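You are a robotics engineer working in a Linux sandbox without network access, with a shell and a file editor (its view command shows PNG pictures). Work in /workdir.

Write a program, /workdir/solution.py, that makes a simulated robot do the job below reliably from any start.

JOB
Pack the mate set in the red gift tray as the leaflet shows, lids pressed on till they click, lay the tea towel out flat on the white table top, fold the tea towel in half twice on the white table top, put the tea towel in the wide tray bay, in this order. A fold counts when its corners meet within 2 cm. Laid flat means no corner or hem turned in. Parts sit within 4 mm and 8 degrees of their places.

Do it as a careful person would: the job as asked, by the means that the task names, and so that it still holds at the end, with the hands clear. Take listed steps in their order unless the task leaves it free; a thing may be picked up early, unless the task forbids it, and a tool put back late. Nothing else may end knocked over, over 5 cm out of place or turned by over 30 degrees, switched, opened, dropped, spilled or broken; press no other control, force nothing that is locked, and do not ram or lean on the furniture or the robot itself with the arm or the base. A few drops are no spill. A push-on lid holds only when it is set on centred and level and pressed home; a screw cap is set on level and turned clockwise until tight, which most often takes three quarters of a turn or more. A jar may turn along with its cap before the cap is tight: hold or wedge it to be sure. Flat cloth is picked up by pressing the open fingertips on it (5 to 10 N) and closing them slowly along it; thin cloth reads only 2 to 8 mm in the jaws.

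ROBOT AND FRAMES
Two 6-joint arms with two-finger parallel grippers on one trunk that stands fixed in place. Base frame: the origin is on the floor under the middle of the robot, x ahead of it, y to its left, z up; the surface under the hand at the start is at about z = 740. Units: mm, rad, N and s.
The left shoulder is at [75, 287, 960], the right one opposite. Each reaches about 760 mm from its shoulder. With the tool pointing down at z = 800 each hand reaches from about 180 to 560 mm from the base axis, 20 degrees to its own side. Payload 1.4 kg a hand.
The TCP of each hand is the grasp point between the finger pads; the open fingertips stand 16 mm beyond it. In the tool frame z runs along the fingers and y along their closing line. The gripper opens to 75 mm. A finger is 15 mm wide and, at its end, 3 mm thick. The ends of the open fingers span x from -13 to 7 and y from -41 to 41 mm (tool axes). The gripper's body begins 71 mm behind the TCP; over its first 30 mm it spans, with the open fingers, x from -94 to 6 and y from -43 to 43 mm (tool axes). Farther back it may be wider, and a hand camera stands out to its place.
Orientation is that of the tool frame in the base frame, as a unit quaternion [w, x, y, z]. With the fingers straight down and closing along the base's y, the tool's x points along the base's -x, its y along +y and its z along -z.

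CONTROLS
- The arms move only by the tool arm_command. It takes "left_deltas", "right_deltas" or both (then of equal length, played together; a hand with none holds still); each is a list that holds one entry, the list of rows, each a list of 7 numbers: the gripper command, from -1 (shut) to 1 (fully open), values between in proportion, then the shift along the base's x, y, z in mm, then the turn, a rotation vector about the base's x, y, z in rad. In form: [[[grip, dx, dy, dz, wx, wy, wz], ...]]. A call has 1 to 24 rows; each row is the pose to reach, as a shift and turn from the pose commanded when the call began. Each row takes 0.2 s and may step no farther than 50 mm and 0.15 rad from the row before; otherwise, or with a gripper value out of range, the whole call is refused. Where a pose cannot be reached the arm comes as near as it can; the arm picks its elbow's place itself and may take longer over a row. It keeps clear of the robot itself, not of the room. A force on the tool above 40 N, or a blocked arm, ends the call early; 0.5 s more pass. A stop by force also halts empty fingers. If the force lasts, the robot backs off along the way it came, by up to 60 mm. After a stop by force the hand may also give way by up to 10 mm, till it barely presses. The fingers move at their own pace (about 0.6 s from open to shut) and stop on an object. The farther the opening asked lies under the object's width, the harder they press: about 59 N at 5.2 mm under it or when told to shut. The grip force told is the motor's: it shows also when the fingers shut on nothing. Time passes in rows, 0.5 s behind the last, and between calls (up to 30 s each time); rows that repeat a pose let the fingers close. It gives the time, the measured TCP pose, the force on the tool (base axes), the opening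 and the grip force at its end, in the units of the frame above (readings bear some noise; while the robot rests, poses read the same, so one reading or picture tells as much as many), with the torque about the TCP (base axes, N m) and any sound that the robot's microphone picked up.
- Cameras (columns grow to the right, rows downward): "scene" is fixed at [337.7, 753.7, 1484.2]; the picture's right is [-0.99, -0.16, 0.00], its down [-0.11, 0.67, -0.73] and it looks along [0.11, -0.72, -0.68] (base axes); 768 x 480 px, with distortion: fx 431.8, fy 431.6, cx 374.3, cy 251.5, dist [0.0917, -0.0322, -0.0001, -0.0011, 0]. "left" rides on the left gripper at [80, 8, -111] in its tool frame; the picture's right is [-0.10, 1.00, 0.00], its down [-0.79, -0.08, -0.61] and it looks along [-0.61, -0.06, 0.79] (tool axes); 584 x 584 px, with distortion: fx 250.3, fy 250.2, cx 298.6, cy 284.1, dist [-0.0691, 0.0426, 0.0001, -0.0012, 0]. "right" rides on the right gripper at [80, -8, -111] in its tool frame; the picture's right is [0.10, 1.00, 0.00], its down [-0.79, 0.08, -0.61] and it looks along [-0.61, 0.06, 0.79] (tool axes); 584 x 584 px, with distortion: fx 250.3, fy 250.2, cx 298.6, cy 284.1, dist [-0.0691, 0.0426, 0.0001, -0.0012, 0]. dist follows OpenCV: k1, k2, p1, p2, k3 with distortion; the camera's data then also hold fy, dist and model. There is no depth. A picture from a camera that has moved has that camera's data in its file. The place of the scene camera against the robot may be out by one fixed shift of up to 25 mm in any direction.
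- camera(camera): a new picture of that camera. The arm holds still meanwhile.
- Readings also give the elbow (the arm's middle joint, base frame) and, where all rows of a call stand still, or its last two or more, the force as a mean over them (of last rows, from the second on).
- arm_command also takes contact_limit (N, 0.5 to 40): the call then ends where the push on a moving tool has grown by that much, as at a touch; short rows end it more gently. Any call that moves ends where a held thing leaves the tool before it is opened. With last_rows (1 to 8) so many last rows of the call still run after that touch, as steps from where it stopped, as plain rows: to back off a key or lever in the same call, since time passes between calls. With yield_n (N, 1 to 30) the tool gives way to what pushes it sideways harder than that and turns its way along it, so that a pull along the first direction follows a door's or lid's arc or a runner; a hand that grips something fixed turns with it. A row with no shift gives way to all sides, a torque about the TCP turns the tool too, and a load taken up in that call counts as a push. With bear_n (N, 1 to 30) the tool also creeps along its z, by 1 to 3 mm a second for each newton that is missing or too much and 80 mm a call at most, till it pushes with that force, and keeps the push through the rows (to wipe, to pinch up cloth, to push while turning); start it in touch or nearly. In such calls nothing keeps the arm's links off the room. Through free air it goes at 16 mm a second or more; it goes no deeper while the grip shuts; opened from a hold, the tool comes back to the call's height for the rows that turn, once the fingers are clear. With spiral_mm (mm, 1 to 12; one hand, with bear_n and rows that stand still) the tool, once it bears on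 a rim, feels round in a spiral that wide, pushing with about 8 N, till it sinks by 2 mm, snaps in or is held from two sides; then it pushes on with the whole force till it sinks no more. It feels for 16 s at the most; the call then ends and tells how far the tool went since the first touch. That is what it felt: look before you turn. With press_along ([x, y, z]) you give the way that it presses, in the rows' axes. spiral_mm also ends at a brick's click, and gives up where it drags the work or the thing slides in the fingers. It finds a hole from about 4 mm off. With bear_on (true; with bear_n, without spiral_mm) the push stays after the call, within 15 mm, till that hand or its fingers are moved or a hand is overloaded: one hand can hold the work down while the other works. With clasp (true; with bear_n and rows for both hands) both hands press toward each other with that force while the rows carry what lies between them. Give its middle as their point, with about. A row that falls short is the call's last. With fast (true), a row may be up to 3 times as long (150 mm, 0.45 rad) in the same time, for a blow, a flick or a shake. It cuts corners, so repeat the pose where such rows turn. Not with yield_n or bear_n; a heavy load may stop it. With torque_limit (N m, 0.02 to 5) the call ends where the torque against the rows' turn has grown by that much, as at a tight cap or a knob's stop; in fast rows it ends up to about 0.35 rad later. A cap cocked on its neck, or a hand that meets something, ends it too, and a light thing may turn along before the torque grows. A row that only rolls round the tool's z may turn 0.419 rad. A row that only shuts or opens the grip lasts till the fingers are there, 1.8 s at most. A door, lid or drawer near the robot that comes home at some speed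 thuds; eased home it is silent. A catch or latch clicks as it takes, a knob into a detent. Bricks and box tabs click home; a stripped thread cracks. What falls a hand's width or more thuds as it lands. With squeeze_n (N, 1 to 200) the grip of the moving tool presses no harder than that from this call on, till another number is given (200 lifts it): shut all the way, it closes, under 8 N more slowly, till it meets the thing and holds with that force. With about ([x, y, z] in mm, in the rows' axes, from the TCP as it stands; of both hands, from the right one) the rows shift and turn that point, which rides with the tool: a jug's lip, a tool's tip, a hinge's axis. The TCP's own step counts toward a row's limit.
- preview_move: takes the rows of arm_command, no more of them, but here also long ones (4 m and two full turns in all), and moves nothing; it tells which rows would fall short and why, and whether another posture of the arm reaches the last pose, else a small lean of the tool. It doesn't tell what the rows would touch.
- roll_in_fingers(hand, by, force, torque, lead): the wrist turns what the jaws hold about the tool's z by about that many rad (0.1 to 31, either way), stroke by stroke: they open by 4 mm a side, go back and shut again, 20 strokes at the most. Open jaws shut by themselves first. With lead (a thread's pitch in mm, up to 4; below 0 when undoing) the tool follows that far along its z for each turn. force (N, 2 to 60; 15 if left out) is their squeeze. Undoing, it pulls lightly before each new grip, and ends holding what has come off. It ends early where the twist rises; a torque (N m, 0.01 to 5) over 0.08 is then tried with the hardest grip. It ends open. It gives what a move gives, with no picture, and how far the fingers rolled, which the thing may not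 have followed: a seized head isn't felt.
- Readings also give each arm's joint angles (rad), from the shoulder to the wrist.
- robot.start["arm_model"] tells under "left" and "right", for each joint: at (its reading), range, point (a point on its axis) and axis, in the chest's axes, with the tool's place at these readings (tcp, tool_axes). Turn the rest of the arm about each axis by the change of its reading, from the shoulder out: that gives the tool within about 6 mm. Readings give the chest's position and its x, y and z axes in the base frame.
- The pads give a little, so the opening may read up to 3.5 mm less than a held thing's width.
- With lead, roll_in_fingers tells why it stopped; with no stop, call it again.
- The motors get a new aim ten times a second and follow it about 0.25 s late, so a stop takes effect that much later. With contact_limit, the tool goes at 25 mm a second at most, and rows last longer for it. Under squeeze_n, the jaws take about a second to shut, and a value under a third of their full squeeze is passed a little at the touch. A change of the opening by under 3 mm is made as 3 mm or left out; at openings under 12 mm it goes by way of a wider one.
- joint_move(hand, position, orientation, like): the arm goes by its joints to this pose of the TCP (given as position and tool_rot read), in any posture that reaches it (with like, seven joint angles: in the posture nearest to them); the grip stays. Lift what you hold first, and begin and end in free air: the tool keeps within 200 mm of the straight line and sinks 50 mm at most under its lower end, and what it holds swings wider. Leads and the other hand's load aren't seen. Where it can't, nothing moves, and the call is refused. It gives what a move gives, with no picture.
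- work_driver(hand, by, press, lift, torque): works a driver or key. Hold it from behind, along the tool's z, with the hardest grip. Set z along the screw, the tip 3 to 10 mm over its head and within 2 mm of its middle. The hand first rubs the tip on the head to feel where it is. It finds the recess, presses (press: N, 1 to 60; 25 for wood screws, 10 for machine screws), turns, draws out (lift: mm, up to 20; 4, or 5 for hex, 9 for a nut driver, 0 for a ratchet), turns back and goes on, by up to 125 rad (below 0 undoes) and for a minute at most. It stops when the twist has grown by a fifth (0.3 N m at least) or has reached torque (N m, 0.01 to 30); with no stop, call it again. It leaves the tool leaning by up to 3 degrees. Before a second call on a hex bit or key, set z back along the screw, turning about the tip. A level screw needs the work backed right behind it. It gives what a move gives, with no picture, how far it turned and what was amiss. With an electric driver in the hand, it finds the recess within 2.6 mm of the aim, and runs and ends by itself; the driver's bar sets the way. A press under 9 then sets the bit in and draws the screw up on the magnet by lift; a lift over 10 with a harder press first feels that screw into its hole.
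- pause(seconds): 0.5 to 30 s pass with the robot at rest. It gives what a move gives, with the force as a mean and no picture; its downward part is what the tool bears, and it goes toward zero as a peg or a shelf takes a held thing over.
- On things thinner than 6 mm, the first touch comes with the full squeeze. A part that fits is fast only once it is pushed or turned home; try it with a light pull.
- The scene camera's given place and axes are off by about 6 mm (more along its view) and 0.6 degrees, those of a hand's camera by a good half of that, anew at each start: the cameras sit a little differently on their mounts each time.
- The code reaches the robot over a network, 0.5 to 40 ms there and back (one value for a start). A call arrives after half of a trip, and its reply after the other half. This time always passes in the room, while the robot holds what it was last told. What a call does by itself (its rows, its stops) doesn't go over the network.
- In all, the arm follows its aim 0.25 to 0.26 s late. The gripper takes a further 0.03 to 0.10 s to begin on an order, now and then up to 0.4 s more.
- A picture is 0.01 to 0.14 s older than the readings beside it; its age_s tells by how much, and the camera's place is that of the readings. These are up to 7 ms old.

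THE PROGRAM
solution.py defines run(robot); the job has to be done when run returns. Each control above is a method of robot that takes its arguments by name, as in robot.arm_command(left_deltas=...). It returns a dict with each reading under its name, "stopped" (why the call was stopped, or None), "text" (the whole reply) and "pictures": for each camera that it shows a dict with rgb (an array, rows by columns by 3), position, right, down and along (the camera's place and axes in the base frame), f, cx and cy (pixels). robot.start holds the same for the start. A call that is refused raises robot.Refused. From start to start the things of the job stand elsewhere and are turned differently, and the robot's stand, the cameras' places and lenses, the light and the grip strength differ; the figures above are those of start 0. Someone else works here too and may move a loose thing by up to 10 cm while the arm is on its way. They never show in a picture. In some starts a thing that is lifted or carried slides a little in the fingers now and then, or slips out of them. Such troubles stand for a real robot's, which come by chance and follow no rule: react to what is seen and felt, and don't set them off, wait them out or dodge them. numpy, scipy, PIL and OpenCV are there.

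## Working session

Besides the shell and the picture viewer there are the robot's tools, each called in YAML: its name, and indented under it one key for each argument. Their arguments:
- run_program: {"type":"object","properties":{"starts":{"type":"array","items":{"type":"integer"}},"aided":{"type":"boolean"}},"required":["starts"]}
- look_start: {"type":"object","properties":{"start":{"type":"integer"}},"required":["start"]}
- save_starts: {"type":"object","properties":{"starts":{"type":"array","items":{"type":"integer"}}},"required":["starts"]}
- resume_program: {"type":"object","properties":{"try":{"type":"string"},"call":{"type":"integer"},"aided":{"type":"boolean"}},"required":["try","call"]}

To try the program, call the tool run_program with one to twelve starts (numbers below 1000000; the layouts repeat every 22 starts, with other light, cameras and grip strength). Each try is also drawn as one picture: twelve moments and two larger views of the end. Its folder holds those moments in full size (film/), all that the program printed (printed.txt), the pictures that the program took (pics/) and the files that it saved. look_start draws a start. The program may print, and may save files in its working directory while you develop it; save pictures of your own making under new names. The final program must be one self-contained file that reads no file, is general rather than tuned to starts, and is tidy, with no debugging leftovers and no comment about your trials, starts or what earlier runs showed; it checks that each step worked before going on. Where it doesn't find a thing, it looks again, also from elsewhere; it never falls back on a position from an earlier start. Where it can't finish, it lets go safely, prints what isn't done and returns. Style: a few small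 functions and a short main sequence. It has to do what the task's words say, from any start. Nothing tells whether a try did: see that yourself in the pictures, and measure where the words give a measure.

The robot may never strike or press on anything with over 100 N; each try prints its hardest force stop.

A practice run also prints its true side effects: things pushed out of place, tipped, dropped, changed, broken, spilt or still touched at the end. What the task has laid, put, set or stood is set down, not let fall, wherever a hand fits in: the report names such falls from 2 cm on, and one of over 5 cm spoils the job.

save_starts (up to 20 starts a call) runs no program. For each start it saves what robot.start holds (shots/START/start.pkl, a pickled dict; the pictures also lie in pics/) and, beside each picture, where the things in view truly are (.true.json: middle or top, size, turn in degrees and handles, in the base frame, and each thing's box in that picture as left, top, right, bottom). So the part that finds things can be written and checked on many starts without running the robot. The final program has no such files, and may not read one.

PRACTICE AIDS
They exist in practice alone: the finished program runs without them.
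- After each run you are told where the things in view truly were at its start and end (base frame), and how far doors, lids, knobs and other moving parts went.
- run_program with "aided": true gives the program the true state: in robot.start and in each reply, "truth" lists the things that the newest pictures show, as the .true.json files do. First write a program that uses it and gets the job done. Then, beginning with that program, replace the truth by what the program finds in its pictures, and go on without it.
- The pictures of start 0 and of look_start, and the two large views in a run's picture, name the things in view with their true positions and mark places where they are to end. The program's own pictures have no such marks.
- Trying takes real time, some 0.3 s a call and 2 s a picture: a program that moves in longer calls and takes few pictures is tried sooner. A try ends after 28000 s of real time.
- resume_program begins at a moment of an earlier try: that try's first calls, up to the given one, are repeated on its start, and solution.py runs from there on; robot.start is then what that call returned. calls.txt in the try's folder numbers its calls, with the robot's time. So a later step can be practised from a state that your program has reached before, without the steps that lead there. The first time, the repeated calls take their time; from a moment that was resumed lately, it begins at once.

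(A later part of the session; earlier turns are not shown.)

```bash
cd /workdir; cat src/pack.py; cat src/x14.py src/x4.py src/x12.py
```

```text
# ---------------------------------------------------------------- packing the set

PARTS = [(kind, colour) for kind in ("tin", "lid") for colour in ("green", "pink", "orange")] + [("cup", "cup")]
PAD = np.array([-3.0, 0.0, 10.0])
GRIP_HEIGHTS = {"tin": 56, "cup": 47, "lid": 11}
SEAT_HEIGHTS = {"tin": TRAY_FLOOR, "cup": TRAY_FLOOR, "lid": TRAY_FLOOR + 78}
STRAW_SEAT = np.array([-90.0, -122.6, 29.0]), about(2, np.pi / 2)
STRAW_GRIP = np.array([-3.0, 0, 8]), np.diag([1.0, -1, -1])
SURVEY_LOOKS = [(130, 90, 230, -10, 32), (130, -100, 230, 10, 32), (90, 0, 290, 0, 25), (150, 190, 230, -20, 35),
                (150, -200, 230, 20, 35), (-40, -20, 280, 0, 8)]


class Bench:
    """What is known about the tray and the parts of the set."""

    def __init__(self, arm, tray):
        self.arm, self.tray, self.poses, self.packed = arm, tray, {}, []

    def tops(self, *left_out):
        return np.reshape([placed(pose, HEIGHTS[key[0]] * UP) for key, pose in self.poses.items() if key not in left_out], (-1, 3))

    def seat(self, key, tray=None):
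        return joined(tray or self.tray, (at(RINGS[key[1]], SEAT_HEIGHTS[key[0]]), np.eye(3)))

    def look_for(self, view, keys):
        """Notes where these parts are now, as far as the picture shows them. Returns those that it shows."""
        seen = {key: spot(view, *key, *((self.poses[key][0], 130) if key in self.poses else (self.tray[0] + [200, 0, 0], 380)))
                for key in keys}
        say('look_for', {k: p and p[0] for k, p in seen.items()})  #D
        seen = {key: pose for key, pose in seen.items() if pose}
        self.poses.update(seen)
        return list(seen)

    def survey(self, keys):
        """Looks from one place after another until these parts are found."""
        for key in keys:
            self.poses.pop(key, None)
        for *offset, yaw, tilt in SURVEY_LOOKS:
            if missing := [key for key in keys if key not in self.poses]:
                self.look_for(look_from(self.arm, placed(self.tray, offset), yaw, tilt), missing)

    def tray_in(self, view):
        """The tray's pose as this picture shows it; looks from higher up if the tray has been moved."""
        for key, pose in self.poses.items():
            view.hide(placed(pose, np.vstack([circle(z * UP, RADIUS + 2.5) for z in (20 * (key in self.packed), HEIGHTS[key[0]] + 2)])))
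        pose, share = max((fit([view], tray_outline, self.tray, [8, 8, 3, 1, 1, 2], reaches) for reaches in ((10, 5, 3, 2), (24, 12, 6, 3, 2))),
                          key=lambda found: found[1])
        say('tray_in', pose[0], np.degrees(turn_vector(pose[1])), round(share, 2))  #D
        if share < 0.4:
            return None
        self.place_tray(pose)
        return pose

    def place_tray(self, pose):
        self.tray = at(pose[0], TABLE), about(2, np.radians(heading(pose[1][:, 0])))
        self.poses.update({key: self.seat(key) for key in self.packed})

    def find_tray_again(self):
        rise(self.arm, 930)
        for *offset, yaw, tilt in TRAY_LOOKS[self.arm.name]:
            if pose := find_tray(look_from(self.arm, self.tray[0] + offset + 40 * UP, yaw, tilt), self.tray[0], 0.45):
                return self.place_tray(pose)
        raise Trouble("the tray is not to be seen")


def clearance(pose, tops):
    """How far the hand and its camera's view stay from the table, the robot and parts with these tops."""
    centres = placed(pose, HAND_BALLS[:, :3])
    offsets = centres[:, None] - tops
    apart = np.hypot(np.maximum(length(offsets[..., :2]) - RADIUS, 0), np.maximum(offsets[..., 2], 0))
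    return min(off_base(pose), (np.c_[apart, centres[:, 2] - TABLE + 8].min(1) - HAND_BALLS[:, 3]).min())


def handiest(arm, poses, tops):
    """Of these poses of the hand, the least awkward one that is in reach and clear of the other parts."""
    def cost(pose):
        joints = np.degrees(arm.joints(*pose))
        lean = np.degrees(np.arccos(-pose[1][2, 2]))
        return lean + 0.15 * abs(joints[5]) + 0.2 * abs(joints[4]) + 4 * max(0, 12 - clearance(pose, tops))

    poses = [(p, f) for p, f in poses if arm.reaches(p, f, 0.07) and arm.reaches(p + 50 * UP, f)]
    if not poses:
        raise Trouble(f"it is out of the {arm.name} hand's reach")
    return min(poses, key=cost)


def rise(arm, height):
    if arm.point[2] < height - 5:
        move(arm, at(arm.point, height), within=20)


def cross_to(arm, goal, tops, hanging):
    """Takes the hand, and what hangs that far below it, over the parts that stand in its way."""
    way = line(arm.point, goal[0], 20)
    in_way = length(way[:, None, :2] - tops[:, :2]).min(0) < 90
    height = max(max([TABLE + 36, *tops[in_way, 2]]) + 14 + hanging, goal[0][2])
    return travel({arm: [(at(arm.point, max(height, arm.point[2])), arm.frame), (at(goal[0], height), goal[1]), goal]})


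def grip_on(point, frame):
    return point - frame @ PAD, frame


def come_over(bench, key):
    """Brings the open hand over a part, following it if it is moved. Returns the frame for the grip, or None."""
    arm, kind = bench.arm, key[0]
    for _ in range(5):
        before = bench.poses[key]
        point = placed(before, GRIP_HEIGHTS[kind] * UP)
        frames = [facing(arm.bearing(point) + yaw, tilt) for yaw in range(-60, 61, 10) for tilt in range(0, 56, 3)]
        hand, frame = handiest(arm, [grip_on(point, frame) for frame in frames], bench.tops(key))
        hover = at(hand, before[0][2] + HEIGHTS[kind] + 45) + 20 * unit(at(frame[:, 0], 0))
        cross_to(arm, (hover, frame), bench.tops(), 20)
        TAG[0] = 'hover ' + ' '.join(key)  #D
        if key not in bench.look_for(View(arm), [other for other in bench.poses if other == key or other[0] != "lid" and other not in bench.packed]):
            return None
        if length(bench.poses[key][0] - before[0]) < 15:
            return frame
    return None


def take(bench, key):
    """Grips a part. Returns its pose in the hand, or None."""
    arm, kind = bench.arm, key[0]
    arm.gap = 72
    if (frame := come_over(bench, key)) is None:
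        return None
    for above in (HEIGHTS[kind] - GRIP_HEIGHTS[kind] + 16, 0):
        before = bench.poses[key]
        move(arm, *grip_on(placed(before, GRIP_HEIGHTS[kind] * UP) + above * UP, frame), step=15, within=4)
        TAG[0] = 'at ' + ' '.join(key)  #D
        if bench.look_for(View(arm), [key]) and length(bench.poses[key][0] - before[0]) > 15:
            return None
    move(arm, *grip_on(placed(bench.poses[key], GRIP_HEIGHTS[kind] * UP), frame), within=4)
    fingers({arm: 0}, rows=4)
    if not holds(arm):
        return None
    held = joined(undone(arm.pose()), bench.poses[key])
    held = held[0] - [0, placed(held, GRIP_HEIGHTS[kind] * UP)[1], 0], held[1]
    TAG[0] = 'shut ' + ' '.join(key)  #D
    return in_hand(View(arm), key, held, 0.55)


def holds(arm):
    return 44 < arm.opening < 60


def in_hand(view, key, held, least):
    """The pose of a held part in the hand: as the picture shows it if it does, else as it was."""
    pose, share = settle(view, *key, joined(view.hand, held), [3, 3, 2, 2, 2, 0] if key[0] == "tin" else [2, 2, 1, 1, 1, 0])
    seen = joined(undone(view.hand), pose)
    say('in_hand', seen[0], seen[0] - held[0], np.degrees(turn_vector(seen[1] @ held[1].T)), round(share, 2))  #D
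    return seen if share > least else held


def way_in(kind, seat, forward_way):
    """Poses and pushes that lead a part into its seat. A tin goes in tipped, its leading edge first."""
    if kind == "lid":
        return [((placed(seat, z * UP), seat[1]), push) for z, push in
                ((14, 0), (11, 0), (8, 0), (6, 1), (4, 3), (2, 6), (1, 10), (1, 15), (1, 20), (0, 24), (0, 28), (0, 28), (0, 28))]
    if kind == "cup":
        return [((placed(seat, z * UP), seat[1]), push) for z, push in zip(np.linspace(28, -1, 12), np.linspace(0, 3, 12))]
    steps = [(-4.5, 27, 10, 0), (-4.5, 18, 10, 0), (2, 15.5, 10, 1), (2, 12, 0, 2), (0, -1, 0, 3), (0, -1, 0, 3)]
    way = []
    for ahead, height, tip, push in [steps[0], *np.vstack([line(*pair, 5)[1:] for pair in zip(steps, steps[1:])])][:-2]:
        tipped = turn(np.cross(UP, forward_way) * np.radians(tip))
        way.append(((placed(seat, height * UP) + (RADIUS + ahead) * forward_way - tipped @ forward_way * RADIUS, tipped @ seat[1]), push))
    return way


def put_in(bench, key, held):
    """Carries a held part to its seat and puts it in. Tells whether it went home."""
    arm, kind = bench.arm, key[0]
    tops, seat = bench.tops(key, ("tin", key[1])), bench.seat(key)
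    spun = [joined((seat[0], about(2, np.radians(spin))), undone(held)) for spin in range(0, 360, 8)]
    spin = seat[1].T @ handiest(arm, spun, tops)[1] @ held[1]

    def rows_for(tray):
        seat = joined(bench.seat(key, tray), (np.zeros(3), spin))
        way = way_in(kind, seat, -unit(at(joined(seat, undone(held))[1][:, 0], 0)))
        return [joined(pose, undone(held)) for pose, _ in way], [push for _, push in way]

    for attempt in range(5):
        point, frame = rows_for(bench.tray)[0][0]
        if length((point - arm.point)[:2]) > 25:
            cross_to(arm, (point + 14 * UP, frame), bench.tops(key), arm.point[2] - joined(arm.pose(), held)[0][2] + 4)
        else:
            move(arm, at(arm.point, point[2] + 8), step=15)
        for look in range(5):
            if not holds(arm):
                return False
            TAG[0] = 'over ' + ' '.join(key)  #D
            view = View(arm)
            held = in_hand(view, key, held, 0.6 if kind == "tin" else 0.8)
            bench.poses[key] = joined(view.hand, held)
            if not (tray := bench.tray_in(view)):
                bench.find_tray_again()
                break
            rows, pushes = rows_for(tray)
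            miss = placed(rows[0], held[0]) - bench.poses[key][0]
            say('miss', miss, true_miss(key))  #D
            if look == 4 or length(miss[:2]) < 2 and abs(miss[2]) < 6:
                reply = play({arm: rows}, pushes=pushes)
                short = joined(arm.pose(), held)[0][2] - bench.seat(key, tray)[0][2]
                say('short', short)  #D
                ease(arm)
                if "snap" in reply["text"] if kind == "lid" else short < 5 and holds(arm):
                    return True
                break
            move(arm, *rows[0], step=10, within=20)
    return False


def let_go(arm, gap):
    fingers({arm: gap})
    move(arm, arm.point + 55 * UP, step=20, within=20)


def pack_part(bench, key):
    arm = bench.arm
    for _ in range(5):
        if key not in bench.poses:
            bench.survey([key])
        if key in bench.poses and (held := take(bench, key)) and put_in(bench, key, held):
            TAG[0] = 'in ' + ' '.join(key); View(arm); say('true', true_miss(key))  #D
            let_go(arm, 68)
            TAG[0] = 'done ' + ' '.join(key); View(arm); say('DONE', key, true_miss(key))  #D
            bench.packed.append(key)
            bench.poses[key] = bench.seat(key)
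            return
        if holds(arm) and arm.gap < 40:
            raise Trouble(f"the {key[1]} {key[0]} does not go home")
        let_go(arm, 72)
        bench.poses.pop(key, None)
    raise Trouble(f"the {key[1]} {key[0]} could not be picked up")


def rolled(bench, straw, held):
    """The handiest pose of the hand that holds the straw so; the straw may roll about its own axis."""
    poses = [joined((straw[0], straw[1] @ about(0, np.radians(roll))), undone(held)) for roll in range(-40, 41, 2)]
    return handiest(bench.arm, poses, bench.tops())


def find_straw(bench):
    for *offset, yaw, tilt in SURVEY_LOOKS[1:] + SURVEY_LOOKS[:1]:
        view = look_from(bench.arm, placed(bench.tray, offset), yaw, tilt)
        for height in (30, 9):
            if straw := spot_straw(view, placed(bench.tray, [130, -40, height]), 300):
                return straw
    raise Trouble("the straw is not to be seen")


def take_straw(bench, straw):
    """Grips the straw. Returns its pose in the hand, or None."""
    arm = bench.arm
    arm.gap = 36
    for above in (55, 22):
        point, frame = rolled(bench, straw, STRAW_GRIP)
        cross_to(arm, (point + above * UP, frame), bench.tops(), 20)
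        TAG[0] = 'hover straw'  #D
        before, straw = straw, spot_straw(View(arm), straw[0], 60)
        say('straw', straw and straw[0], SCORE)  #D
        if not straw or above < 30 and length(straw[0] - before[0]) > 15:
            return None
    move(arm, *rolled(bench, straw, STRAW_GRIP), step=10, within=3)
    fingers({arm: 0}, rows=4)
    held = joined(undone(arm.pose()), straw)
    return (held[0] * [1, 0, 1], STRAW_GRIP[1]) if arm.opening > 3 else None


def lay_straw(bench, held):
    """Lays the held straw in the clips."""
    arm = bench.arm
    point, frame = rolled(bench, joined(bench.tray, STRAW_SEAT), held)
    cross_to(arm, (point + 22 * UP, frame), bench.tops(), 25)
    for look in range(5):
        if arm.opening < 3:
            return
        TAG[0] = 'over straw'  #D
        view = View(arm)
        straw, share = fit([view], straw_outline, joined(view.hand, held), [4, 0.5, 1.5, 0, 2, 0.5], (10, 4, 2))
        held = joined(undone(view.hand), straw) if share > 0.3 else held
        view.hide(placed(straw, np.vstack([circle([x, 0, 0], 8) for x in (-75, 72)])))
        if not (tray := bench.tray_in(view)):
            bench.find_tray_again()
            return lay_straw(bench, held)
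        point, frame = rolled(bench, joined(tray, STRAW_SEAT), held)
        say('miss', point - arm.point, held[0], share, true_miss('straw'))  #D
        if look and length((point - arm.point)[:2]) < 1.5:
            break
        move(arm, point + 11 * UP, frame, step=10, within=20)
    play({arm: [(point + z * UP, frame) for z in (8, 5, 2, 0, -2, -2)]}, pushes=0)
    ease(arm)


def pack_straw(bench):
    arm, straw = bench.arm, None
    for _ in range(5):
        if held := take_straw(bench, straw or find_straw(bench)):
            lay_straw(bench, held)
        let_go(arm, 30)
        TAG[0] = 'done straw'  #D
        view = View(arm)
        straw = spot_straw(view, placed(bench.tray, STRAW_SEAT[0]), 40)
        seat = joined(bench.tray_in(view) or bench.tray, STRAW_SEAT)
        say('DONE straw', straw and placed(undone(seat), straw[0]), SCORE, true_miss('straw'))  #D
        if straw and length((straw[0] - seat[0])[:2]) < 2.6 and straw[1][:, 0] @ seat[1][:, 0] > 0.997:
            return
    raise Trouble("the straw does not lie in its clips")


def pack_set(bench):
    bench.survey(PARTS)
    for key in PARTS:
        pack_part(bench, key)
    pack_straw(bench)

def C(b): return corners() + b.d
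def peek(b, arm, p, yaw, tilt, dist, tag):
    TAG[0] = 'T ' + tag; f = facing(yaw, tilt); return towel_view(b, arm, (p - f @ [45, 0, dist], f))
def nudge(arm, K, way, lean=30):
    base = pinch_pose(arm, placed(K, [5, 5, 0]), 0)[1]
    f = about(0, -arm.side * np.radians(lean)) @ base; arm.gap = 50
    P = lambda x, y, z: (tip_at(at(placed(K, [x, y, 0]), TABLE + z), f)[0] - f[:, 1] * arm.side * 26, f)
    say('clear', off_base(P(0, 0, 2)), arm.reaches(*P(0, 0, 2)))
    travel({arm: [P(-8, 8, 50), P(-8, 8, 10)]}, 30, 3)
    play({arm: [P(-8, 8, z) for z in (5, 2, 1, 1)]}, pushes=[0, 0, 2, 2]); floor = (tips(arm) + arm.frame[:, 1] * arm.side * 26)[2] - TABLE; say('floor', floor)
    for x, y, z in way:
        play({arm: in_rows({arm: [P(x, y, z + floor)]}, 6)[arm]}, pushes=0); TAG[0] = f'T {x},{y},{z}'; View(arm)
def iron(arm, K, x=38):
    p, f = pinch_pose(arm, placed(K, [x, 15, 0]), 0); arm.gap = 10
    travel({arm: [tip_at(at(p, TABLE + z), f) for z in (50, 15)]}, 30, 3)
    smooth_out([arm]); TAG[0] = 'T ironed'; View(arm); raise_hands([arm])
def main(robot):
    b = restore(robot); L, R = b.left, b.right; b.d = b.tray[0] - at(SAVED['true_tray'], TABLE); TAG[0] = 'T'
    K = np.array([213., 407, CLOTH]) + b.d, np.array([[0, 1, 0], [-1, 0, 0], [0, 0, 1.]])
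    nudge(L, K, [(16, 20, 1), (32, 28, 8), (48, 36, 12), (48, 36, 50)])
    peek(b, L, placed(K, [20, 20, 0]), 0, -15, 70, 'nudged')
    iron(L, K); peek(b, L, placed(K, [20, 20, 0]), 0, -15, 70, 'done'); peek(b, L, placed(K, [20, 20, 0]), -90, 45, 70, 'done')


def main(robot):
    L, R = Arm(robot, 'left'), Arm(robot, 'right')
    TAG[0] = 'cal'
    bench = Bench(R, calibrate(R))
    move(L, [330, 250, 1020], facing(0, 10))
    TAG[0] = 'survey'
    pack_set(bench)
    TAG[0] = 'end'
    look_from(R, bench.tray[0] + [-50, -60, 240], 0, 0)
    TAG[0] = 'leaflet'
    look_from(R, np.array([500, -100, 960.]), 15, 65)
    look_from(R, np.array([540, -60, 930.]), 15, 60)

def apart(a, b):
    return (cdist(placed(a, HAND_BALLS[:, :3]), placed(b, HAND_BALLS[:, :3])) - HAND_BALLS[:, 3] - HAND_BALLS[:, 3:]).min()
def main(robot):
    L, R = Arm(robot, 'left'), Arm(robot, 'right')
    def rows(arm, poses):
        o = forward(arm.q + arm.lag); return [[[1.0, *map(float, pose[0] - arm.foot - o[0]), *map(float, turn_vector(pose[1] @ o[1].T))] for pose in poses]]
    p = crease_poses([L, R], 330, 15, np.array([400, 120, 900.]), 60)
    travel({a: [p[a]] for a in p})
    def check(name, span, tilt, way):
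        P = [crease_poses([L, R], span, tilt, *w) for w in way]
        r = robot.preview_move(right_deltas=rows(R, [p[R] for p in P]), left_deltas=rows(L, [p[L] for p in P]))
        say(name, 'apart', [round(apart(p[L], p[R])) for p in P], 'base', round(min(off_base(p[a]) for p in P for a in p)), r['text'][:260].replace('\n', ' '))
        say('    lean', *[[round(np.degrees(length(turn_vector(p[a][1] @ facing(w[1], -a.side * tilt).T)))) for p, w in zip(P, way)] for a in (R, L)])
    for yc, th in product((150, 182), (18, 24)):
        C = np.array([375, yc, 742.])
        up, down = fold_way(np.array([380, yc + 36, 742.]), 90, C + 86 * toward(th), 90 + th, -172, 30)
        check(f'f1 {yc} {th}', 430, 0, up + down)
        for tilt, ye, yaw in ((24, 110, 85),):
            up, down = fold_way(C, th, np.array([310, ye, 742.]), yaw, 230, 25)
            check(f'f2 {yc} {tilt} {ye} {yaw}', 124, tilt, [(C + 60 * UP, th), (C, th)] + up + down)
    for yaw, lean, x in product((90, 105), (25, 32, 40), (260, 280, 300)):
        pose = tip_at(np.array([x + 22, 100, 754.]), turn(toward(yaw) * np.radians(-lean)) @ facing(yaw))
        say(yaw, lean, x, R.reaches(*pose), round(off_base(pose)), robot.preview_move(right_deltas=rows(R, [pose]))['text'][:100])
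```

```bash
cd /workdir; ls; ls dev tries 2>/dev/null | head -120; cat dev/top.py dev/heap.py dev/show.py dev/lg.sh dev/state.py
```

```text
build.py
dev
pics
runs
shots
solution.py
src
start0
v
dev:
c1.py
fing.py
fit1.py
fit2.pkl
fit2.py
fit3.py
g1.py
g2.py
g3.py
heap.py
k1.pkl
k1.py
k2.py
kin.py
l1.py
l2.py
lg.sh
lib0.py
m1.py
m2.py
m3.py
mont.py
off.py
p1.py
r1.py
r2.py
s1.py
s2.py
s3.py
sc.py
show.py
state.py
sum.py
sum2.py
t1.py
t2.py
top.py
vis.py
w1.py
w2.py
w3.py
w4.py
z.py
zc.py
zk.py
zz.py
"""top.py cols run[:first-last] ... : each overview rectified to one top view (x up, y left), with the following pinches"""
from c1 import *
import re
S=load('core','vision','tray','towel')
def rect(vs,sc=2.2,y0=520,y1=-200,x0=660,x1=130):
    xs,ys=np.arange(x0,x1,-sc),np.arange(y0,y1,-sc);g=np.stack([*np.meshgrid(xs,ys,indexing='ij'),np.full((len(xs),len(ys)),743.)],-1)
    out=np.full(g.shape,90,np.uint8);best=np.full(g.shape[:2],1e9)
    for v in vs:
        uv=v.project(g).astype(np.float32);ok=cv2.remap(v.free,uv[...,0],uv[...,1],cv2.INTER_NEAREST)>0;d=np.where(ok,S.length(g-v.eye[0]),2e9)
        im=cv2.remap(v.raw[...,::-1].copy(),uv[...,0],uv[...,1],cv2.INTER_LINEAR);out[d<best]=im[d<best];best=np.minimum(best,d)
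    return out,lambda p:(int((y0-p[1])/sc),int((x0-p[0])/sc))
if __name__=='__main__':
  ims=[];labs=[]
  for a in sys.argv[2:]:
    run,_,sel=a.partition(':');L=data(run);T=open(f'/workdir/runs/{run}/log.txt').read().split('\n');lo,hi=map(int,sel.split('-')) if sel else(0,999);i=0
    while i<len(L):
        if 'overview' not in L[i]['tag'] or not lo<=i<=hi:i+=1;continue
        j=i
        while j<len(L) and j<i+4 and L[j]['tag']==L[i]['tag']:j+=1
        im,px=rect([replay(S,e) for e in L[i:j]]);t=th(L[j-1],'tea towel')
        for c in(t['own_corners'] if t else[]):cv2.circle(im,px(c+L[i]['d']),2,(0,0,255),-1)
        k=next(k for k,l in enumerate(T) if l.startswith(f'PIC {j-1} '))
        for l in T[k+1:]:
            if 'overview' in l and l.startswith('PIC'):break
            if m:=re.match(r'take_end (\w+) (\w+) \[(.*)\] (\S+) (\S+) (\S+)',l):
                p=np.array(m[3].split(),float);u=S.toward(float(m[5])+90)*float(m[6])/2;cv2.line(im,px(p-u),px(p+u),(255,0,0) if m[1]=='left' else(200,0,200),2)
            if l.startswith('corners'):
                for c in re.findall(r'array\(\[(.*?)\]',l):cv2.circle(im,px(np.array(c.split(','),float)),5,(0,140,255),1)
        ims.append(im);labs.append(f"{run[9:]}:{i} {t and t['lies_open']}");i=j
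  mont(ims,'../v/a.png',int(sys.argv[1]),None,labs)
"""heap.py cols run:pic ... : zoom on the heap, turned so that base x is up, with true corners"""
from top import *
ims=[];labs=[]
for a in sys.argv[2:]:
    run,i=a.split(':');L=data(run);e=L[int(i)];v=replay(S,e);t=np.array(th(e,'tea towel')['own_corners'])+e['d'];c=t.mean(0)
    im,px=rect([v],0.85,c[1]+150,c[1]-130,c[0]+190,c[0]-200)
    for k,p in enumerate(t):
        q=px(v.ground(v.project(p),743)[0]);cv2.circle(im,q,3,(0,0,255),-1);cv2.putText(im,f'{k} z{p[2]-740:.0f}',(q[0]+5,q[1]),0,.4,(0,0,255))
    ims.append(im);labs.append(f"{run[9:]}:{i} {v.eye[0][:2].round()}")
mont(ims,'../v/a.png',int(sys.argv[1]),None,labs)
import sys,pickle,cv2,glob
from mont import mont
def pics(run):
    L=pickle.load(open(glob.glob(f'/workdir/runs/{run}')[0]+'/log.pkl','rb'))
    for e in L:e['pic']['rgb']=cv2.imdecode(e['pic']['rgb'],1)
    return L
if __name__=='__main__':
    cols,w=int(sys.argv[1]),int(sys.argv[2]);ims=[];labs=[]
    for a in sys.argv[3:]:
        run,_,sel=a.partition(':');L=pics(run)
        if sel in('scene','left','right'):I=[i for i,e in enumerate(L) if e['cam']==sel]
        elif sel.startswith('@'):I=[i for i,e in enumerate(L) if e['tag'].startswith(sel[1:])]
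        elif '-' in sel[1:] and ',' not in sel:a,b=sel.split('-');I=range(int(a),min(int(b)+1,len(L)))
        elif sel:I=[int(s)%len(L) for s in sel.split(',')]
        else:I=range(len(L))
        for i in I:
            im=L[i]['pic']['rgb'][...,::-1]
            if L[i]['cam']!='scene':im=im[:400]
            ims.append(im);labs.append(f"{run.split('start')[-1]}:{i} {L[i]['cam'][0]} {L[i]['tag']}")
    mont(ims,'/workdir/v/a.png',cols,w,labs)
#!/bin/bash
# lg.sh run pattern : compact log view
for d in /workdir/runs/$1_start*; do echo "== ${d##*/}"; grep -E "$2" $d/log.txt | sed -E 's/array\(//g; s/\)//g; s/ +/ /g; s/\[ /[/g; s/PIC ([0-9]+) scene/#\1/; s/\], \[/|/g; s/, /,/g; s/take_end/te/; s/right/R/; s/left/L/; s/np.float64\(//g; s/ 74[0-9]\.[0-9]? ?\]/]/g' | tr '\n' ';' | sed 's/;#/\n#/g; s/;corners/\n  corners/g'; echo; done
"""state.py run -> src/state.py: the calibration of that run, for resumed experiments"""
from c1 import *
run=sys.argv[1];L=log(run);out="\n\nSAVED = {\n"
for n in('left','right'):
    a=[e['arm'] for e in L if e['cam']==n][-1]
    out+=f" '{n}': "+repr({k:(np.round(a[k],6).tolist() if k!='mount' else [np.round(x,7).tolist() for x in a[k]]) for k in('errors','lens_shift','white','mount')})+",\n"
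t=next(th(e,'red gift tray') for e in L if th(e,'red gift tray'))
out+=f" 'tray': {frame(run).tolist()}, 'true_tray': {list(map(float,t['centre']))}}}\n"
out+='''class Desk: pass
def restore(robot):
    b = Desk()
    for n, side in (('left', 1), ('right', -1)):
        a = Arm.__new__(Arm); a.robot, a.name, a.side, a.foot = robot, n, side, np.array([60.0, 300.0 * side, 960.0])
        a.lag = a.lead = a.strain = np.zeros(6)
        for k, v in SAVED[n].items(): setattr(a, k, np.array(v) if k != 'mount' else tuple(map(np.array, v)))
        a.read(robot.start); a.gap = a.opening if a.opening > 9 else 0; setattr(b, n, a)
    b.tray = np.array(SAVED['tray']), np.eye(3); b.right_edge = b.tray[0][1] + 262
    return b
'''
open('/workdir/src/state.py','w').write(out)
```

```bash
cd /workdir; cat dev/c1.py dev/mont.py dev/zk.py; ls runs | tr '\n' ' '; cat src/x11.py
```

```text
from off import *
import re,os
S=load('core','vision','tray')
np.set_printoptions(precision=2)
def frame(run):
    t=open(glob.glob(f'/workdir/runs/{run}')[0]+'/log.txt').read();m=re.search(r'^cal \[([^\]]*)\]',t,re.M)
    if not m:return frame(max(r for r in map(os.path.basename,glob.glob('/workdir/runs/*_'+run.split('_')[1])) if r<run))
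    return np.array(m.group(1).split(),float)
N={'green yerba tin':('tin','green'),'pink sugar tin':('tin','pink'),'orange coffee tin':('tin','orange'),'wooden mate cup':('cup','cup'),'green tin lid':('lid','green'),'pink tin lid':('lid','pink'),'orange tin lid':('lid','orange')}
def data(run):
    L=log(run);est=frame(run);t0=next(th(e,'red gift tray') for e in L if th(e,'red gift tray'))['centre']
    for e in L:e['d']=est-S.at(t0,740)
    return L
if __name__=='__main__':
  C={};im=np.full((600,900,3),255,np.uint8)
  for s in(0,3,7,12):
    for e in data(f'008_start{s}')[8:]:
        if not e['tag'].startswith(('survey','hover','near','up','done')):continue
        v=replay(S,e)
        for t in e['truth']:
            if t['name'] in N and t['tilt']<12:
                c=t['centre']+e['d'];u=S.unit(S.at(v.eye[0]-c,0));k=N[t['name']]
                P=c+np.array([u*27+[0,0,z] for z in(-15,15,20)]) if k[0]!='lid' else S.circle(c+[0,0,8],12,count=6)
                if v.shows(P).all():
                    uv=v.project(P);C.setdefault(k,[]).append([np.median(S.sample(l,uv)) for l in(v.r-v.g,v.g-v.b,v.r)])
            if t['name']=='mate set board':
                P=np.array([t['centre']+e['d']+[-72,y,-12] for y in(-190,-30,60,130)])
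                if v.shows(P).all():C.setdefault(('board',),[]).append([np.median(S.sample(l,v.project(P))) for l in(v.r-v.g,v.g-v.b,v.r)])
        sub=(v.free>0)&(np.random.rand(584,584)<.004)
        for a,b,c in zip((v.r-v.g)[sub],(v.g-v.b)[sub],v.raw[sub]):cv2.circle(im,(int(450+a*250),int(430-b*200)),1,tuple(int(x) for x in c[::-1]),-1)
  for k,c in C.items():print(k,len(c),np.percentile(c,[8,50,92],axis=0).T.round(2).tolist())
  for a in np.arange(-1.5,2.1,.5):cv2.line(im,(int(450+a*250),0),(int(450+a*250),600),(200,200,200));cv2.line(im,(0,int(430-a*200)),(900,int(430-a*200)),(200,200,200))
  cv2.imwrite('../v/a.png',im)
import os
if os.path.exists('/workdir/v/a.png'):os.remove('/workdir/v/a.png')
import sys,cv2,numpy as np
def mont(files,out,cols=3,w=None,labels=None):
    ims=[cv2.imread(f) if isinstance(f,str) else f for f in files]
    if w: ims=[cv2.resize(i,(w,int(round(i.shape[0]*w/i.shape[1]))),interpolation=cv2.INTER_AREA) for i in ims]
    H=max(i.shape[0] for i in ims);W=max(i.shape[1] for i in ims)
    rows=(len(ims)+cols-1)//cols
    M=np.zeros((rows*H,cols*W,3),np.uint8)
    for k,i in enumerate(ims):
        i=i.copy()
        lab=labels[k] if labels else (files[k].split('/')[-1][:-4] if isinstance(files[k],str) else str(k))
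        cv2.putText(i,str(lab),(4,16),0,0.55,(0,0,0),3);cv2.putText(i,str(lab),(4,16),0,0.55,(0,255,255),1)
        M[k//cols*H:k//cols*H+i.shape[0],k%cols*W:k%cols*W+i.shape[1]]=i
    cv2.imwrite(out,M)
if __name__=='__main__':
    out,cols,w=sys.argv[1],int(sys.argv[2]),int(sys.argv[3])
    mont(sys.argv[4:],out,cols,w or None)
"""zk.py cols run:corner ... : nearest look at a true corner after each lay, rectified (x up)"""
from top import *
ims=[];labs=[];C={}
for a in sys.argv[2:]:
    run,k=a.split(':');L=C.setdefault(run,data(run));groups=[]
    for i,e in enumerate(L[8:],8):
        if e['cam']=='scene':continue
        if 'overview' in e['tag'] and 'overview' not in L[i-1]['tag']:groups.append([])
        groups[-1].append(i)
    for g in groups[1:]:
        t0=np.array(th(L[g[3]],'tea towel')['own_corners']);best=None
        for i in g:
            if not th(L[i],'tea towel'):continue
            t=np.array(th(L[i],'tea towel')['own_corners'])
            if S.length(t[int(k)]-t0[int(k)])>4:continue
            v=replay(S,L[i]);p=t[int(k)]+L[i]['d']*[1,1,0]
            if v.shows(S.circle(p,25,count=6)).all() and (best is None or S.length(p-v.eye[0])<best[0]):best=S.length(p-v.eye[0]),v,p,i
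        if best is None or 'fold2' in L[g[0]]['tag']:continue
        _,v,p,i=best;c=p+S.unit(t0.mean(0)-p)*15;im,px=rect([v],.5,c[1]+60,c[1]-60,c[0]+60,c[0]-60);im=cv2.normalize(im,None,0,255,cv2.NORM_MINMAX)
        cv2.circle(im,px(v.ground(v.project(p),743)[0]),2,(0,0,255),-1);ims.append(im);labs.append(f"{run[9:]}:{i} z{p[2]:.0f}")
mont(ims,'../v/a.png',int(sys.argv[1]),None,labs)
003_start0 004_start0 005_start17 005_start3 005_start6 006_start0 006_start10 006_start7 007_start0 007_start12 007_start3 007_start7 008_start0 008_start12 008_start3 008_start7 009_start0 009_start3 010_start0 010_start3 011_start0 011_start12 011_start3 011_start7 012_start0 012_start3 012_start6 012_start7 013_start0 013_start1 013_start2 013_start3 013_start4 013_start5 014_start0 014_start1 014_start2 014_start3 014_start5 014_start6 015_start6 016_start6 017_start0 017_start1 017_start10 017_start2 017_start3 017_start5 017_start7 017_start8 018_start0 018_start1 018_start10 018_start11 018_start12 018_start2 018_start3 018_start4 018_start5 018_start6 018_start7 018_start8 019_start2 020_start0 020_start1 020_start10 020_start11 020_start12 020_start2 020_start3 020_start4 020_start5 020_start6 020_start7 020_start8 021_start0 022_start0 023_start0 024_start0 024_start1 024_start10 024_start11 024_start12 024_start2 024_start3 024_start4 024_start5 024_start6 024_start7 024_start8 025_start8 026_start8 027_start8 028_start8 
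def rel(): c = corners(); return (c - c.mean(0)).round().astype(int).tolist()
def strip_pose(b):
    R = b.right; cs = report(b, 'fold1'); c = corners() + b.d; c = c[np.argsort(c[:, 1])]
    two = [corner_near([k for k in cs if k[1][0, 1] < 0], e.mean(0), 60) or (at(e.mean(0), CLOTH), about(2, np.pi / 2)) for e in (c[:2], c[2:])]
    pose = along_hem(*two); TAG[0] = 'T fold aim'
    return by_dots(look_down(b, R, placed(pose, [230, 70, 0]), facing(0)), pose, [230, 85, 0], CLOTH + 4) or pose
def second(b, gap, push, lean):
    R = b.right; pose = strip_pose(b); before = corners()
    p, f = pinch_pose(R, placed(pose, [230 - 3, 86, 0]), wrap(heading(pose[1][:, 0]), 90))
    pinch({R: (p, f)}, gap, push); TAG[0] = 'T pinched'; View(R); say('MID2', gap, push, lean, p, R.opening, (corners() - before)[:, :2].tolist())
    end = b.right_edge + 40; x = p[0]; way = [[x, end + d, TABLE + h] for d, h in taut_way(230, 40)]
    sweep({R: [at(p, 850), at(p, 995), at(way[0], 995), way[0]]}, {R: facing(0)}, 20); scene('fold2 hang'); say('RESULT hang', rel())
    F = {R: about(0, np.radians(lean)) @ facing(0)}
    sweep({R: way[1:]}, F, 15); TAG[0] = 'T fold2 laid'; View(R); say('RESULT laid', rel())
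    fingers({R: 40}); sweep({R: [[x, end - 15, 775] if not lean else [x, end - 35, 790]]}, F); release([R], 40); report(b, 'fold2')
    return np.array([x, end, CLOTH])
def transport(b, p):
    R = b.right; TAG[0] = 'T packet'; look_down(b, R, p, facing(0)); p = p + [0, 15, 0]
    f = about(0, np.radians(40)) @ facing(0); R.gap = 50; low = tip_at(p, f)[0] + 18 * UP; rows = lambda ys: {R: [(low + [0, y, z], f) for y, z in ys]}
    travel(rows([(-70, 70), (-50, 10)]), 30, 4); play(rows([(-45, 3), (-40, 0), (-30, 0), (-20, 0), (-10, 0), (0, 0), (0, 0)]), pushes=[0, 1, 1, 1, 1, 1, 1])
    TAG[0] = 'T scooped'; View(R)
    g = np.r_[np.linspace(45, 12, 6), [0] * 5]; play(rows([(-(50 - k) * .38, -(50 - k) * .25) for k in np.maximum(g, 12)]), {R: g})
    say('MID3', R.opening, R.grip); View(R); say('RESULT pinched', rel())
    t = tips(R); sweep({R: [t + [0, 20, 60], t + [0, 110, 200], t + [0, 120, 260]]}, {R: f}, 20)
    bay = placed(b.tray, BAY); way = [[bay[0] + 112 - d, bay[1], TABLE + 8 + h] for d, h in taut_way(215, 25)]; F = {R: about(2, np.pi / 2) @ facing(0)}
    sweep({R: [[400, bay[1] + 130, 1030]]}, F, 20); sweep({R: [at(way[0], 1030), way[0], way[0]]}, F, 20); scene('bay hang'); say('RESULT bayhang', rel())
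    sweep({R: way[1:4]}, F, 15); sweep({R: way[4:]}, {R: about(1, np.radians(25)) @ F[R]}, 15)
    fingers({R: 36}); release([R], 36); TAG[0] = 'T bay'; look_down(b, R, bay, facing(0), 230); c = corners()
    say('RESULT bay', rel(), TRUTH['tea towel']['top_z'], c.mean(0) + b.d - bay)
def pinches(b):
    R = b.right; park(b.left); TAG[0] = 'T'; View(R)
    for y, gap, push in ((260, 52, 16), (40, 72, 16), (150, 52, 30)):
        before = corners(); p, f = pinch_pose(R, np.array([372, y, CLOTH]), 0)
        pinch({R: (p, f)}, gap, push); View(R); say('MID2', gap, push, R.opening, (corners() - before)[:, :2].tolist())
        move(R, R.point + 40 * UP); View(R); move(R, R.point - 45 * UP); release([R], 60); View(R)
def main(robot):
    if robot.start['time_s'] > 5:
        b = restore(robot); b.d = b.tray[0] - at(SAVED['true_tray'], TABLE)
        return pinches(b)
    b = fresh(robot); N = [0, 1, 2, 3, 4, 5, 6, 7, 8, 10, 11, 12].index(start_no()); V['open'] = 'BCE'[N % 3]; say('variant', V)
    four = spread(b); scene('flat')
    first_fold(b, four)
    p = second(b, *[(52, 16), (72, 16), (52, 28), (72, 28)][N // 3], 35)
    transport(b, p)
```

View /workdir/start0/pics/000_scene.png

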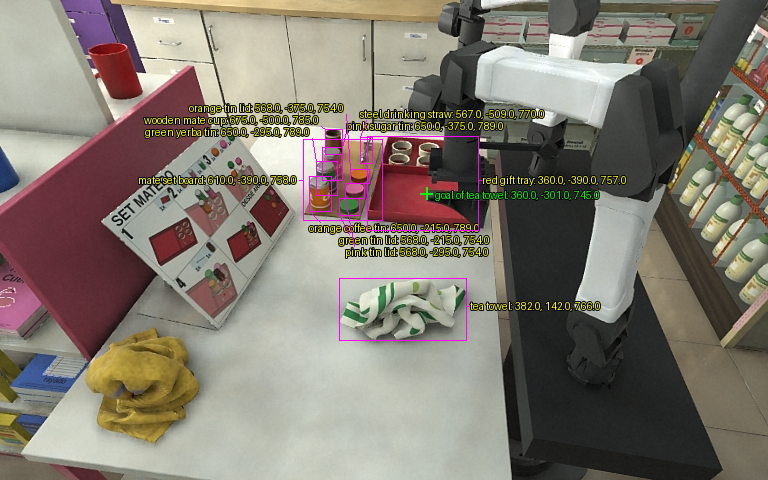

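```bash
cd /workdir/dev; grep -E "^PIC" ../runs/024_start0/log.txt | head -20 | cut -c1-140; python3 heap.py 4 $(for s in 0 1 2 3 4 5 6 7 8 10 11 12; do echo 024_start$s:12; done)
```

```text
PIC 0 right cal
PIC 1 right cal
PIC 2 right cal
PIC 3 right cal
PIC 4 left cal
PIC 5 left cal
PIC 6 left cal
PIC 7 left cal
PIC 8 left T overview [[357, 121, 741], [512, 183, 741], [450, 93, 749], [258, 61, 741]] 0.17 822.0
PIC 9 left T overview [[357, 121, 741], [512, 183, 741], [450, 93, 749], [258, 61, 741]] 0.17 822.0
PIC 10 left T overview [[357, 121, 741], [512, 183, 741], [450, 93, 749], [258, 61, 741]] 0.17 822.0
PIC 11 left T overview [[357, 121, 741], [512, 183, 741], [450, 93, 749], [258, 61, 741]] 0.17 822.0
PIC 12 right T end [[357, 121, 741], [512, 183, 741], [450, 93, 749], [258, 61, 741]] 0.17 822.0
PIC 13 left T end [[357, 121, 741], [510, 177, 741], [424, -54, 834], [258, 61, 741]] 0.25 844.0
PIC 14 scene hang [[350, 209, 833], [365, 37, 813], [350, -35, 1158], [399, 195, 1004]] 0.11 1182.0
PIC 15 scene shaken 24 [[335, 214, 838], [350, 29, 821], [349, -34, 1168], [392, 199, 1008]] 0.11 1186.0
PIC 16 scene shaken 60 [[397, 204, 833], [409, 16, 823], [389, -36, 1172], [466, 214, 1007]] 0.12 1183.0
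PIC 17 scene way [[578, 213, 788], [600, 38, 765], [572, -31, 1100], [606, 214, 964]] 0.1 1138.0
PIC 18 scene way [[552, 218, 741], [576, 30, 741], [553, -31, 1057], [584, 215, 914]] 0.11 1089.0
PIC 19 scene way [[545, 217, 742], [581, 12, 744], [441, -25, 962], [520, 208, 797]] 0.19 962.0
```

View /workdir/v/a.png

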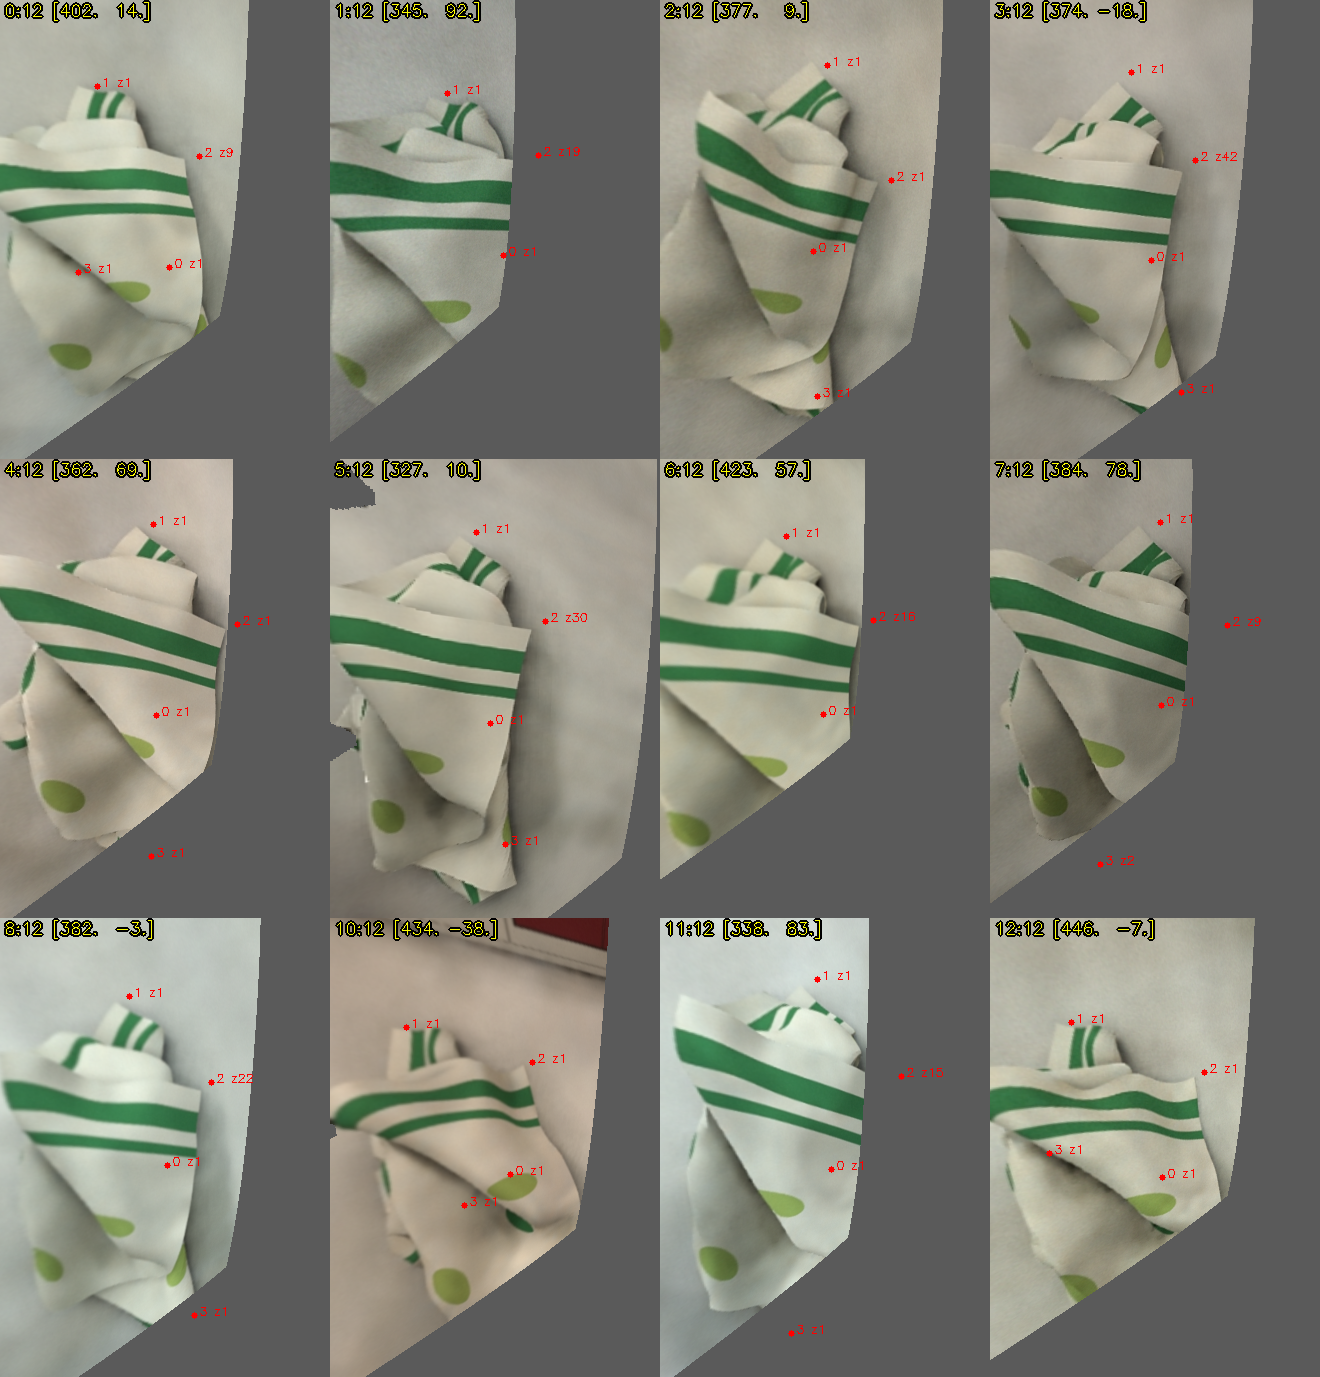

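```bash
cd /workdir/dev; for s in 0 3 6 10; do grep -E "^PIC|take_end|held|variant" ../runs/020_start$s/log.txt | sed -n '1p;13,24p' | cut -c1-130; done; python3 show.py 4 400 020_start0:13-16 020_start3:13-16 020_start6:13-16 020_start10:13-16
```

```text
PIC 0 right cal
PIC 11 left T overview [[357, 121, 741], [512, 183, 741], [450, 93, 749], [258, 61, 741]] 0.17 822.0
PIC 12 right T end [[357, 121, 741], [512, 183, 741], [450, 93, 749], [258, 61, 741]] 0.17 822.0
take_end right False [433.4  91.1 742. ] 0 112 44
held [(2.0, 59.3)]
PIC 13 left T end [[407, 68, 741], [527, -205, 776], [298, -414, 913], [222, -88, 741]] 0.53 929.0
PIC 14 left T end [[407, 68, 741], [527, -205, 776], [298, -414, 913], [222, -88, 741]] 0.53 929.0
take_end left False [240.9 -72.6 742. ] 5 5 46
held [(0.0, 44.5)]
PIC 15 left T end [[408, 67, 741], [526, -206, 777], [297, -414, 912], [211, -88, 741]] 0.54 929.0
take_end left False [236.4 -83.  742. ] 5 5 52
held [(2.0, 58.6)]
PIC 16 scene lay [[450, 374, 741], [493, -93, 743], [202, -105, 770], [184, 288, 741]] 0.76 778.0
PIC 0 right cal
PIC 11 left T overview [[335, 73, 741], [496, 90, 741], [413, 27, 782], [222, 47, 741]] 0.17 825.0
PIC 12 right T end [[335, 73, 741], [496, 90, 741], [413, 27, 782], [222, 47, 741]] 0.17 825.0
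take_end right False [383.5  27.1 742. ] 0 116 44
held [(1.7, 49.9)]
PIC 13 left T end [[370, 11, 741], [477, -199, 748], [334, -414, 913], [241, -112, 741]] 0.42 948.0
PIC 14 left T end [[370, 11, 741], [476, -199, 748], [334, -414, 913], [241, -112, 741]] 0.42 948.0
take_end left True [ 234.9 -120.9  742. ] 19 19 40
held [(1.7, 49.9)]
PIC 15 scene lay [[540, 289, 741], [514, -87, 754], [225, -89, 757], [250, 293, 744]] 0.74 783.0
PIC 16 left T overview [[540, 289, 741], [514, -92, 752], [200, -101, 747], [236, 299, 745]] 0.77 782.0
PIC 17 left T overview [[540, 289, 741], [514, -92, 752], [200, -101, 747], [236, 299, 745]] 0.77 782.0
PIC 18 left T overview [[540, 289, 741], [514, -92, 752], [200, -101, 747], [236, 299, 745]] 0.77 782.0
PIC 0 right cal
PIC 11 left T overview [[392, 166, 741], [545, 198, 741], [468, 118, 756], [273, 133, 741]] 0.18 819.0
PIC 12 right T end [[392, 166, 741], [545, 198, 741], [468, 118, 756], [273, 133, 741]] 0.18 819.0
take_end right False [448.5 123.5 742. ] 0 107 44
held [(0.0, 44.4)]
PIC 13 left T overview [[392, 166, 741], [545, 198, 741], [457, 108, 741], [273, 133, 741]] 0.18 811.0
PIC 14 left T overview [[392, 166, 741], [545, 198, 741], [457, 108, 741], [273, 133, 741]] 0.18 811.0
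PIC 15 left T overview [[392, 166, 741], [545, 198, 741], [457, 108, 741], [273, 133, 741]] 0.18 811.0
PIC 16 left T overview [[392, 166, 741], [545, 198, 741], [457, 108, 741], [273, 133, 741]] 0.18 811.0
PIC 17 right T end [[392, 166, 741], [545, 198, 741], [457, 108, 741], [273, 133, 741]] 0.18 811.0
take_end right False [278.5 137.  742. ] -66 -56 46
held [(2.9, 58.2)]
PIC 18 left T end [[422, 104, 741], [490, 233, 741], [564, 84, 742], [460, -65, 820]] 0.23 848.0
PIC 0 right cal
PIC 11 left T overview [[393, 62, 741], [519, 151, 741], [489, 43, 741], [286, 1, 741]] 0.18 818.0
PIC 12 right T end [[393, 62, 741], [519, 151, 741], [489, 43, 741], [286, 1, 741]] 0.18 818.0
take_end right False [460.9  37.8 742. ] 0 145 44
held [(2.1, 56.1)]
PIC 13 left T end [[394, -156, 741], [524, -335, 753], [295, -479, 909], [224, -162, 752]] 0.41 927.0
PIC 14 left T end [[394, -157, 741], [524, -335, 753], [295, -479, 909], [224, -162, 752]] 0.41 927.0
take_end left False [ 260.4 -171.9  742. ] 5 25 46
held [(11.9, 36.7)]
PIC 15 scene lay [[372, 330, 746], [525, -55, 764], [188, -81, 757], [202, 265, 809]] 0.71 811.0
PIC 16 left T overview [[372, 331, 746], [525, -55, 764], [195, -101, 748], [207, 338, 745]] 0.73 791.0
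PIC 17 left T overview [[372, 331, 746], [525, -55, 764], [195, -101, 748], [207, 338, 745]] 0.73 791.0
PIC 18 left T overview [[372, 331, 746], [525, -55, 764], [195, -101, 748], [207, 338, 745]] 0.73 791.0
```

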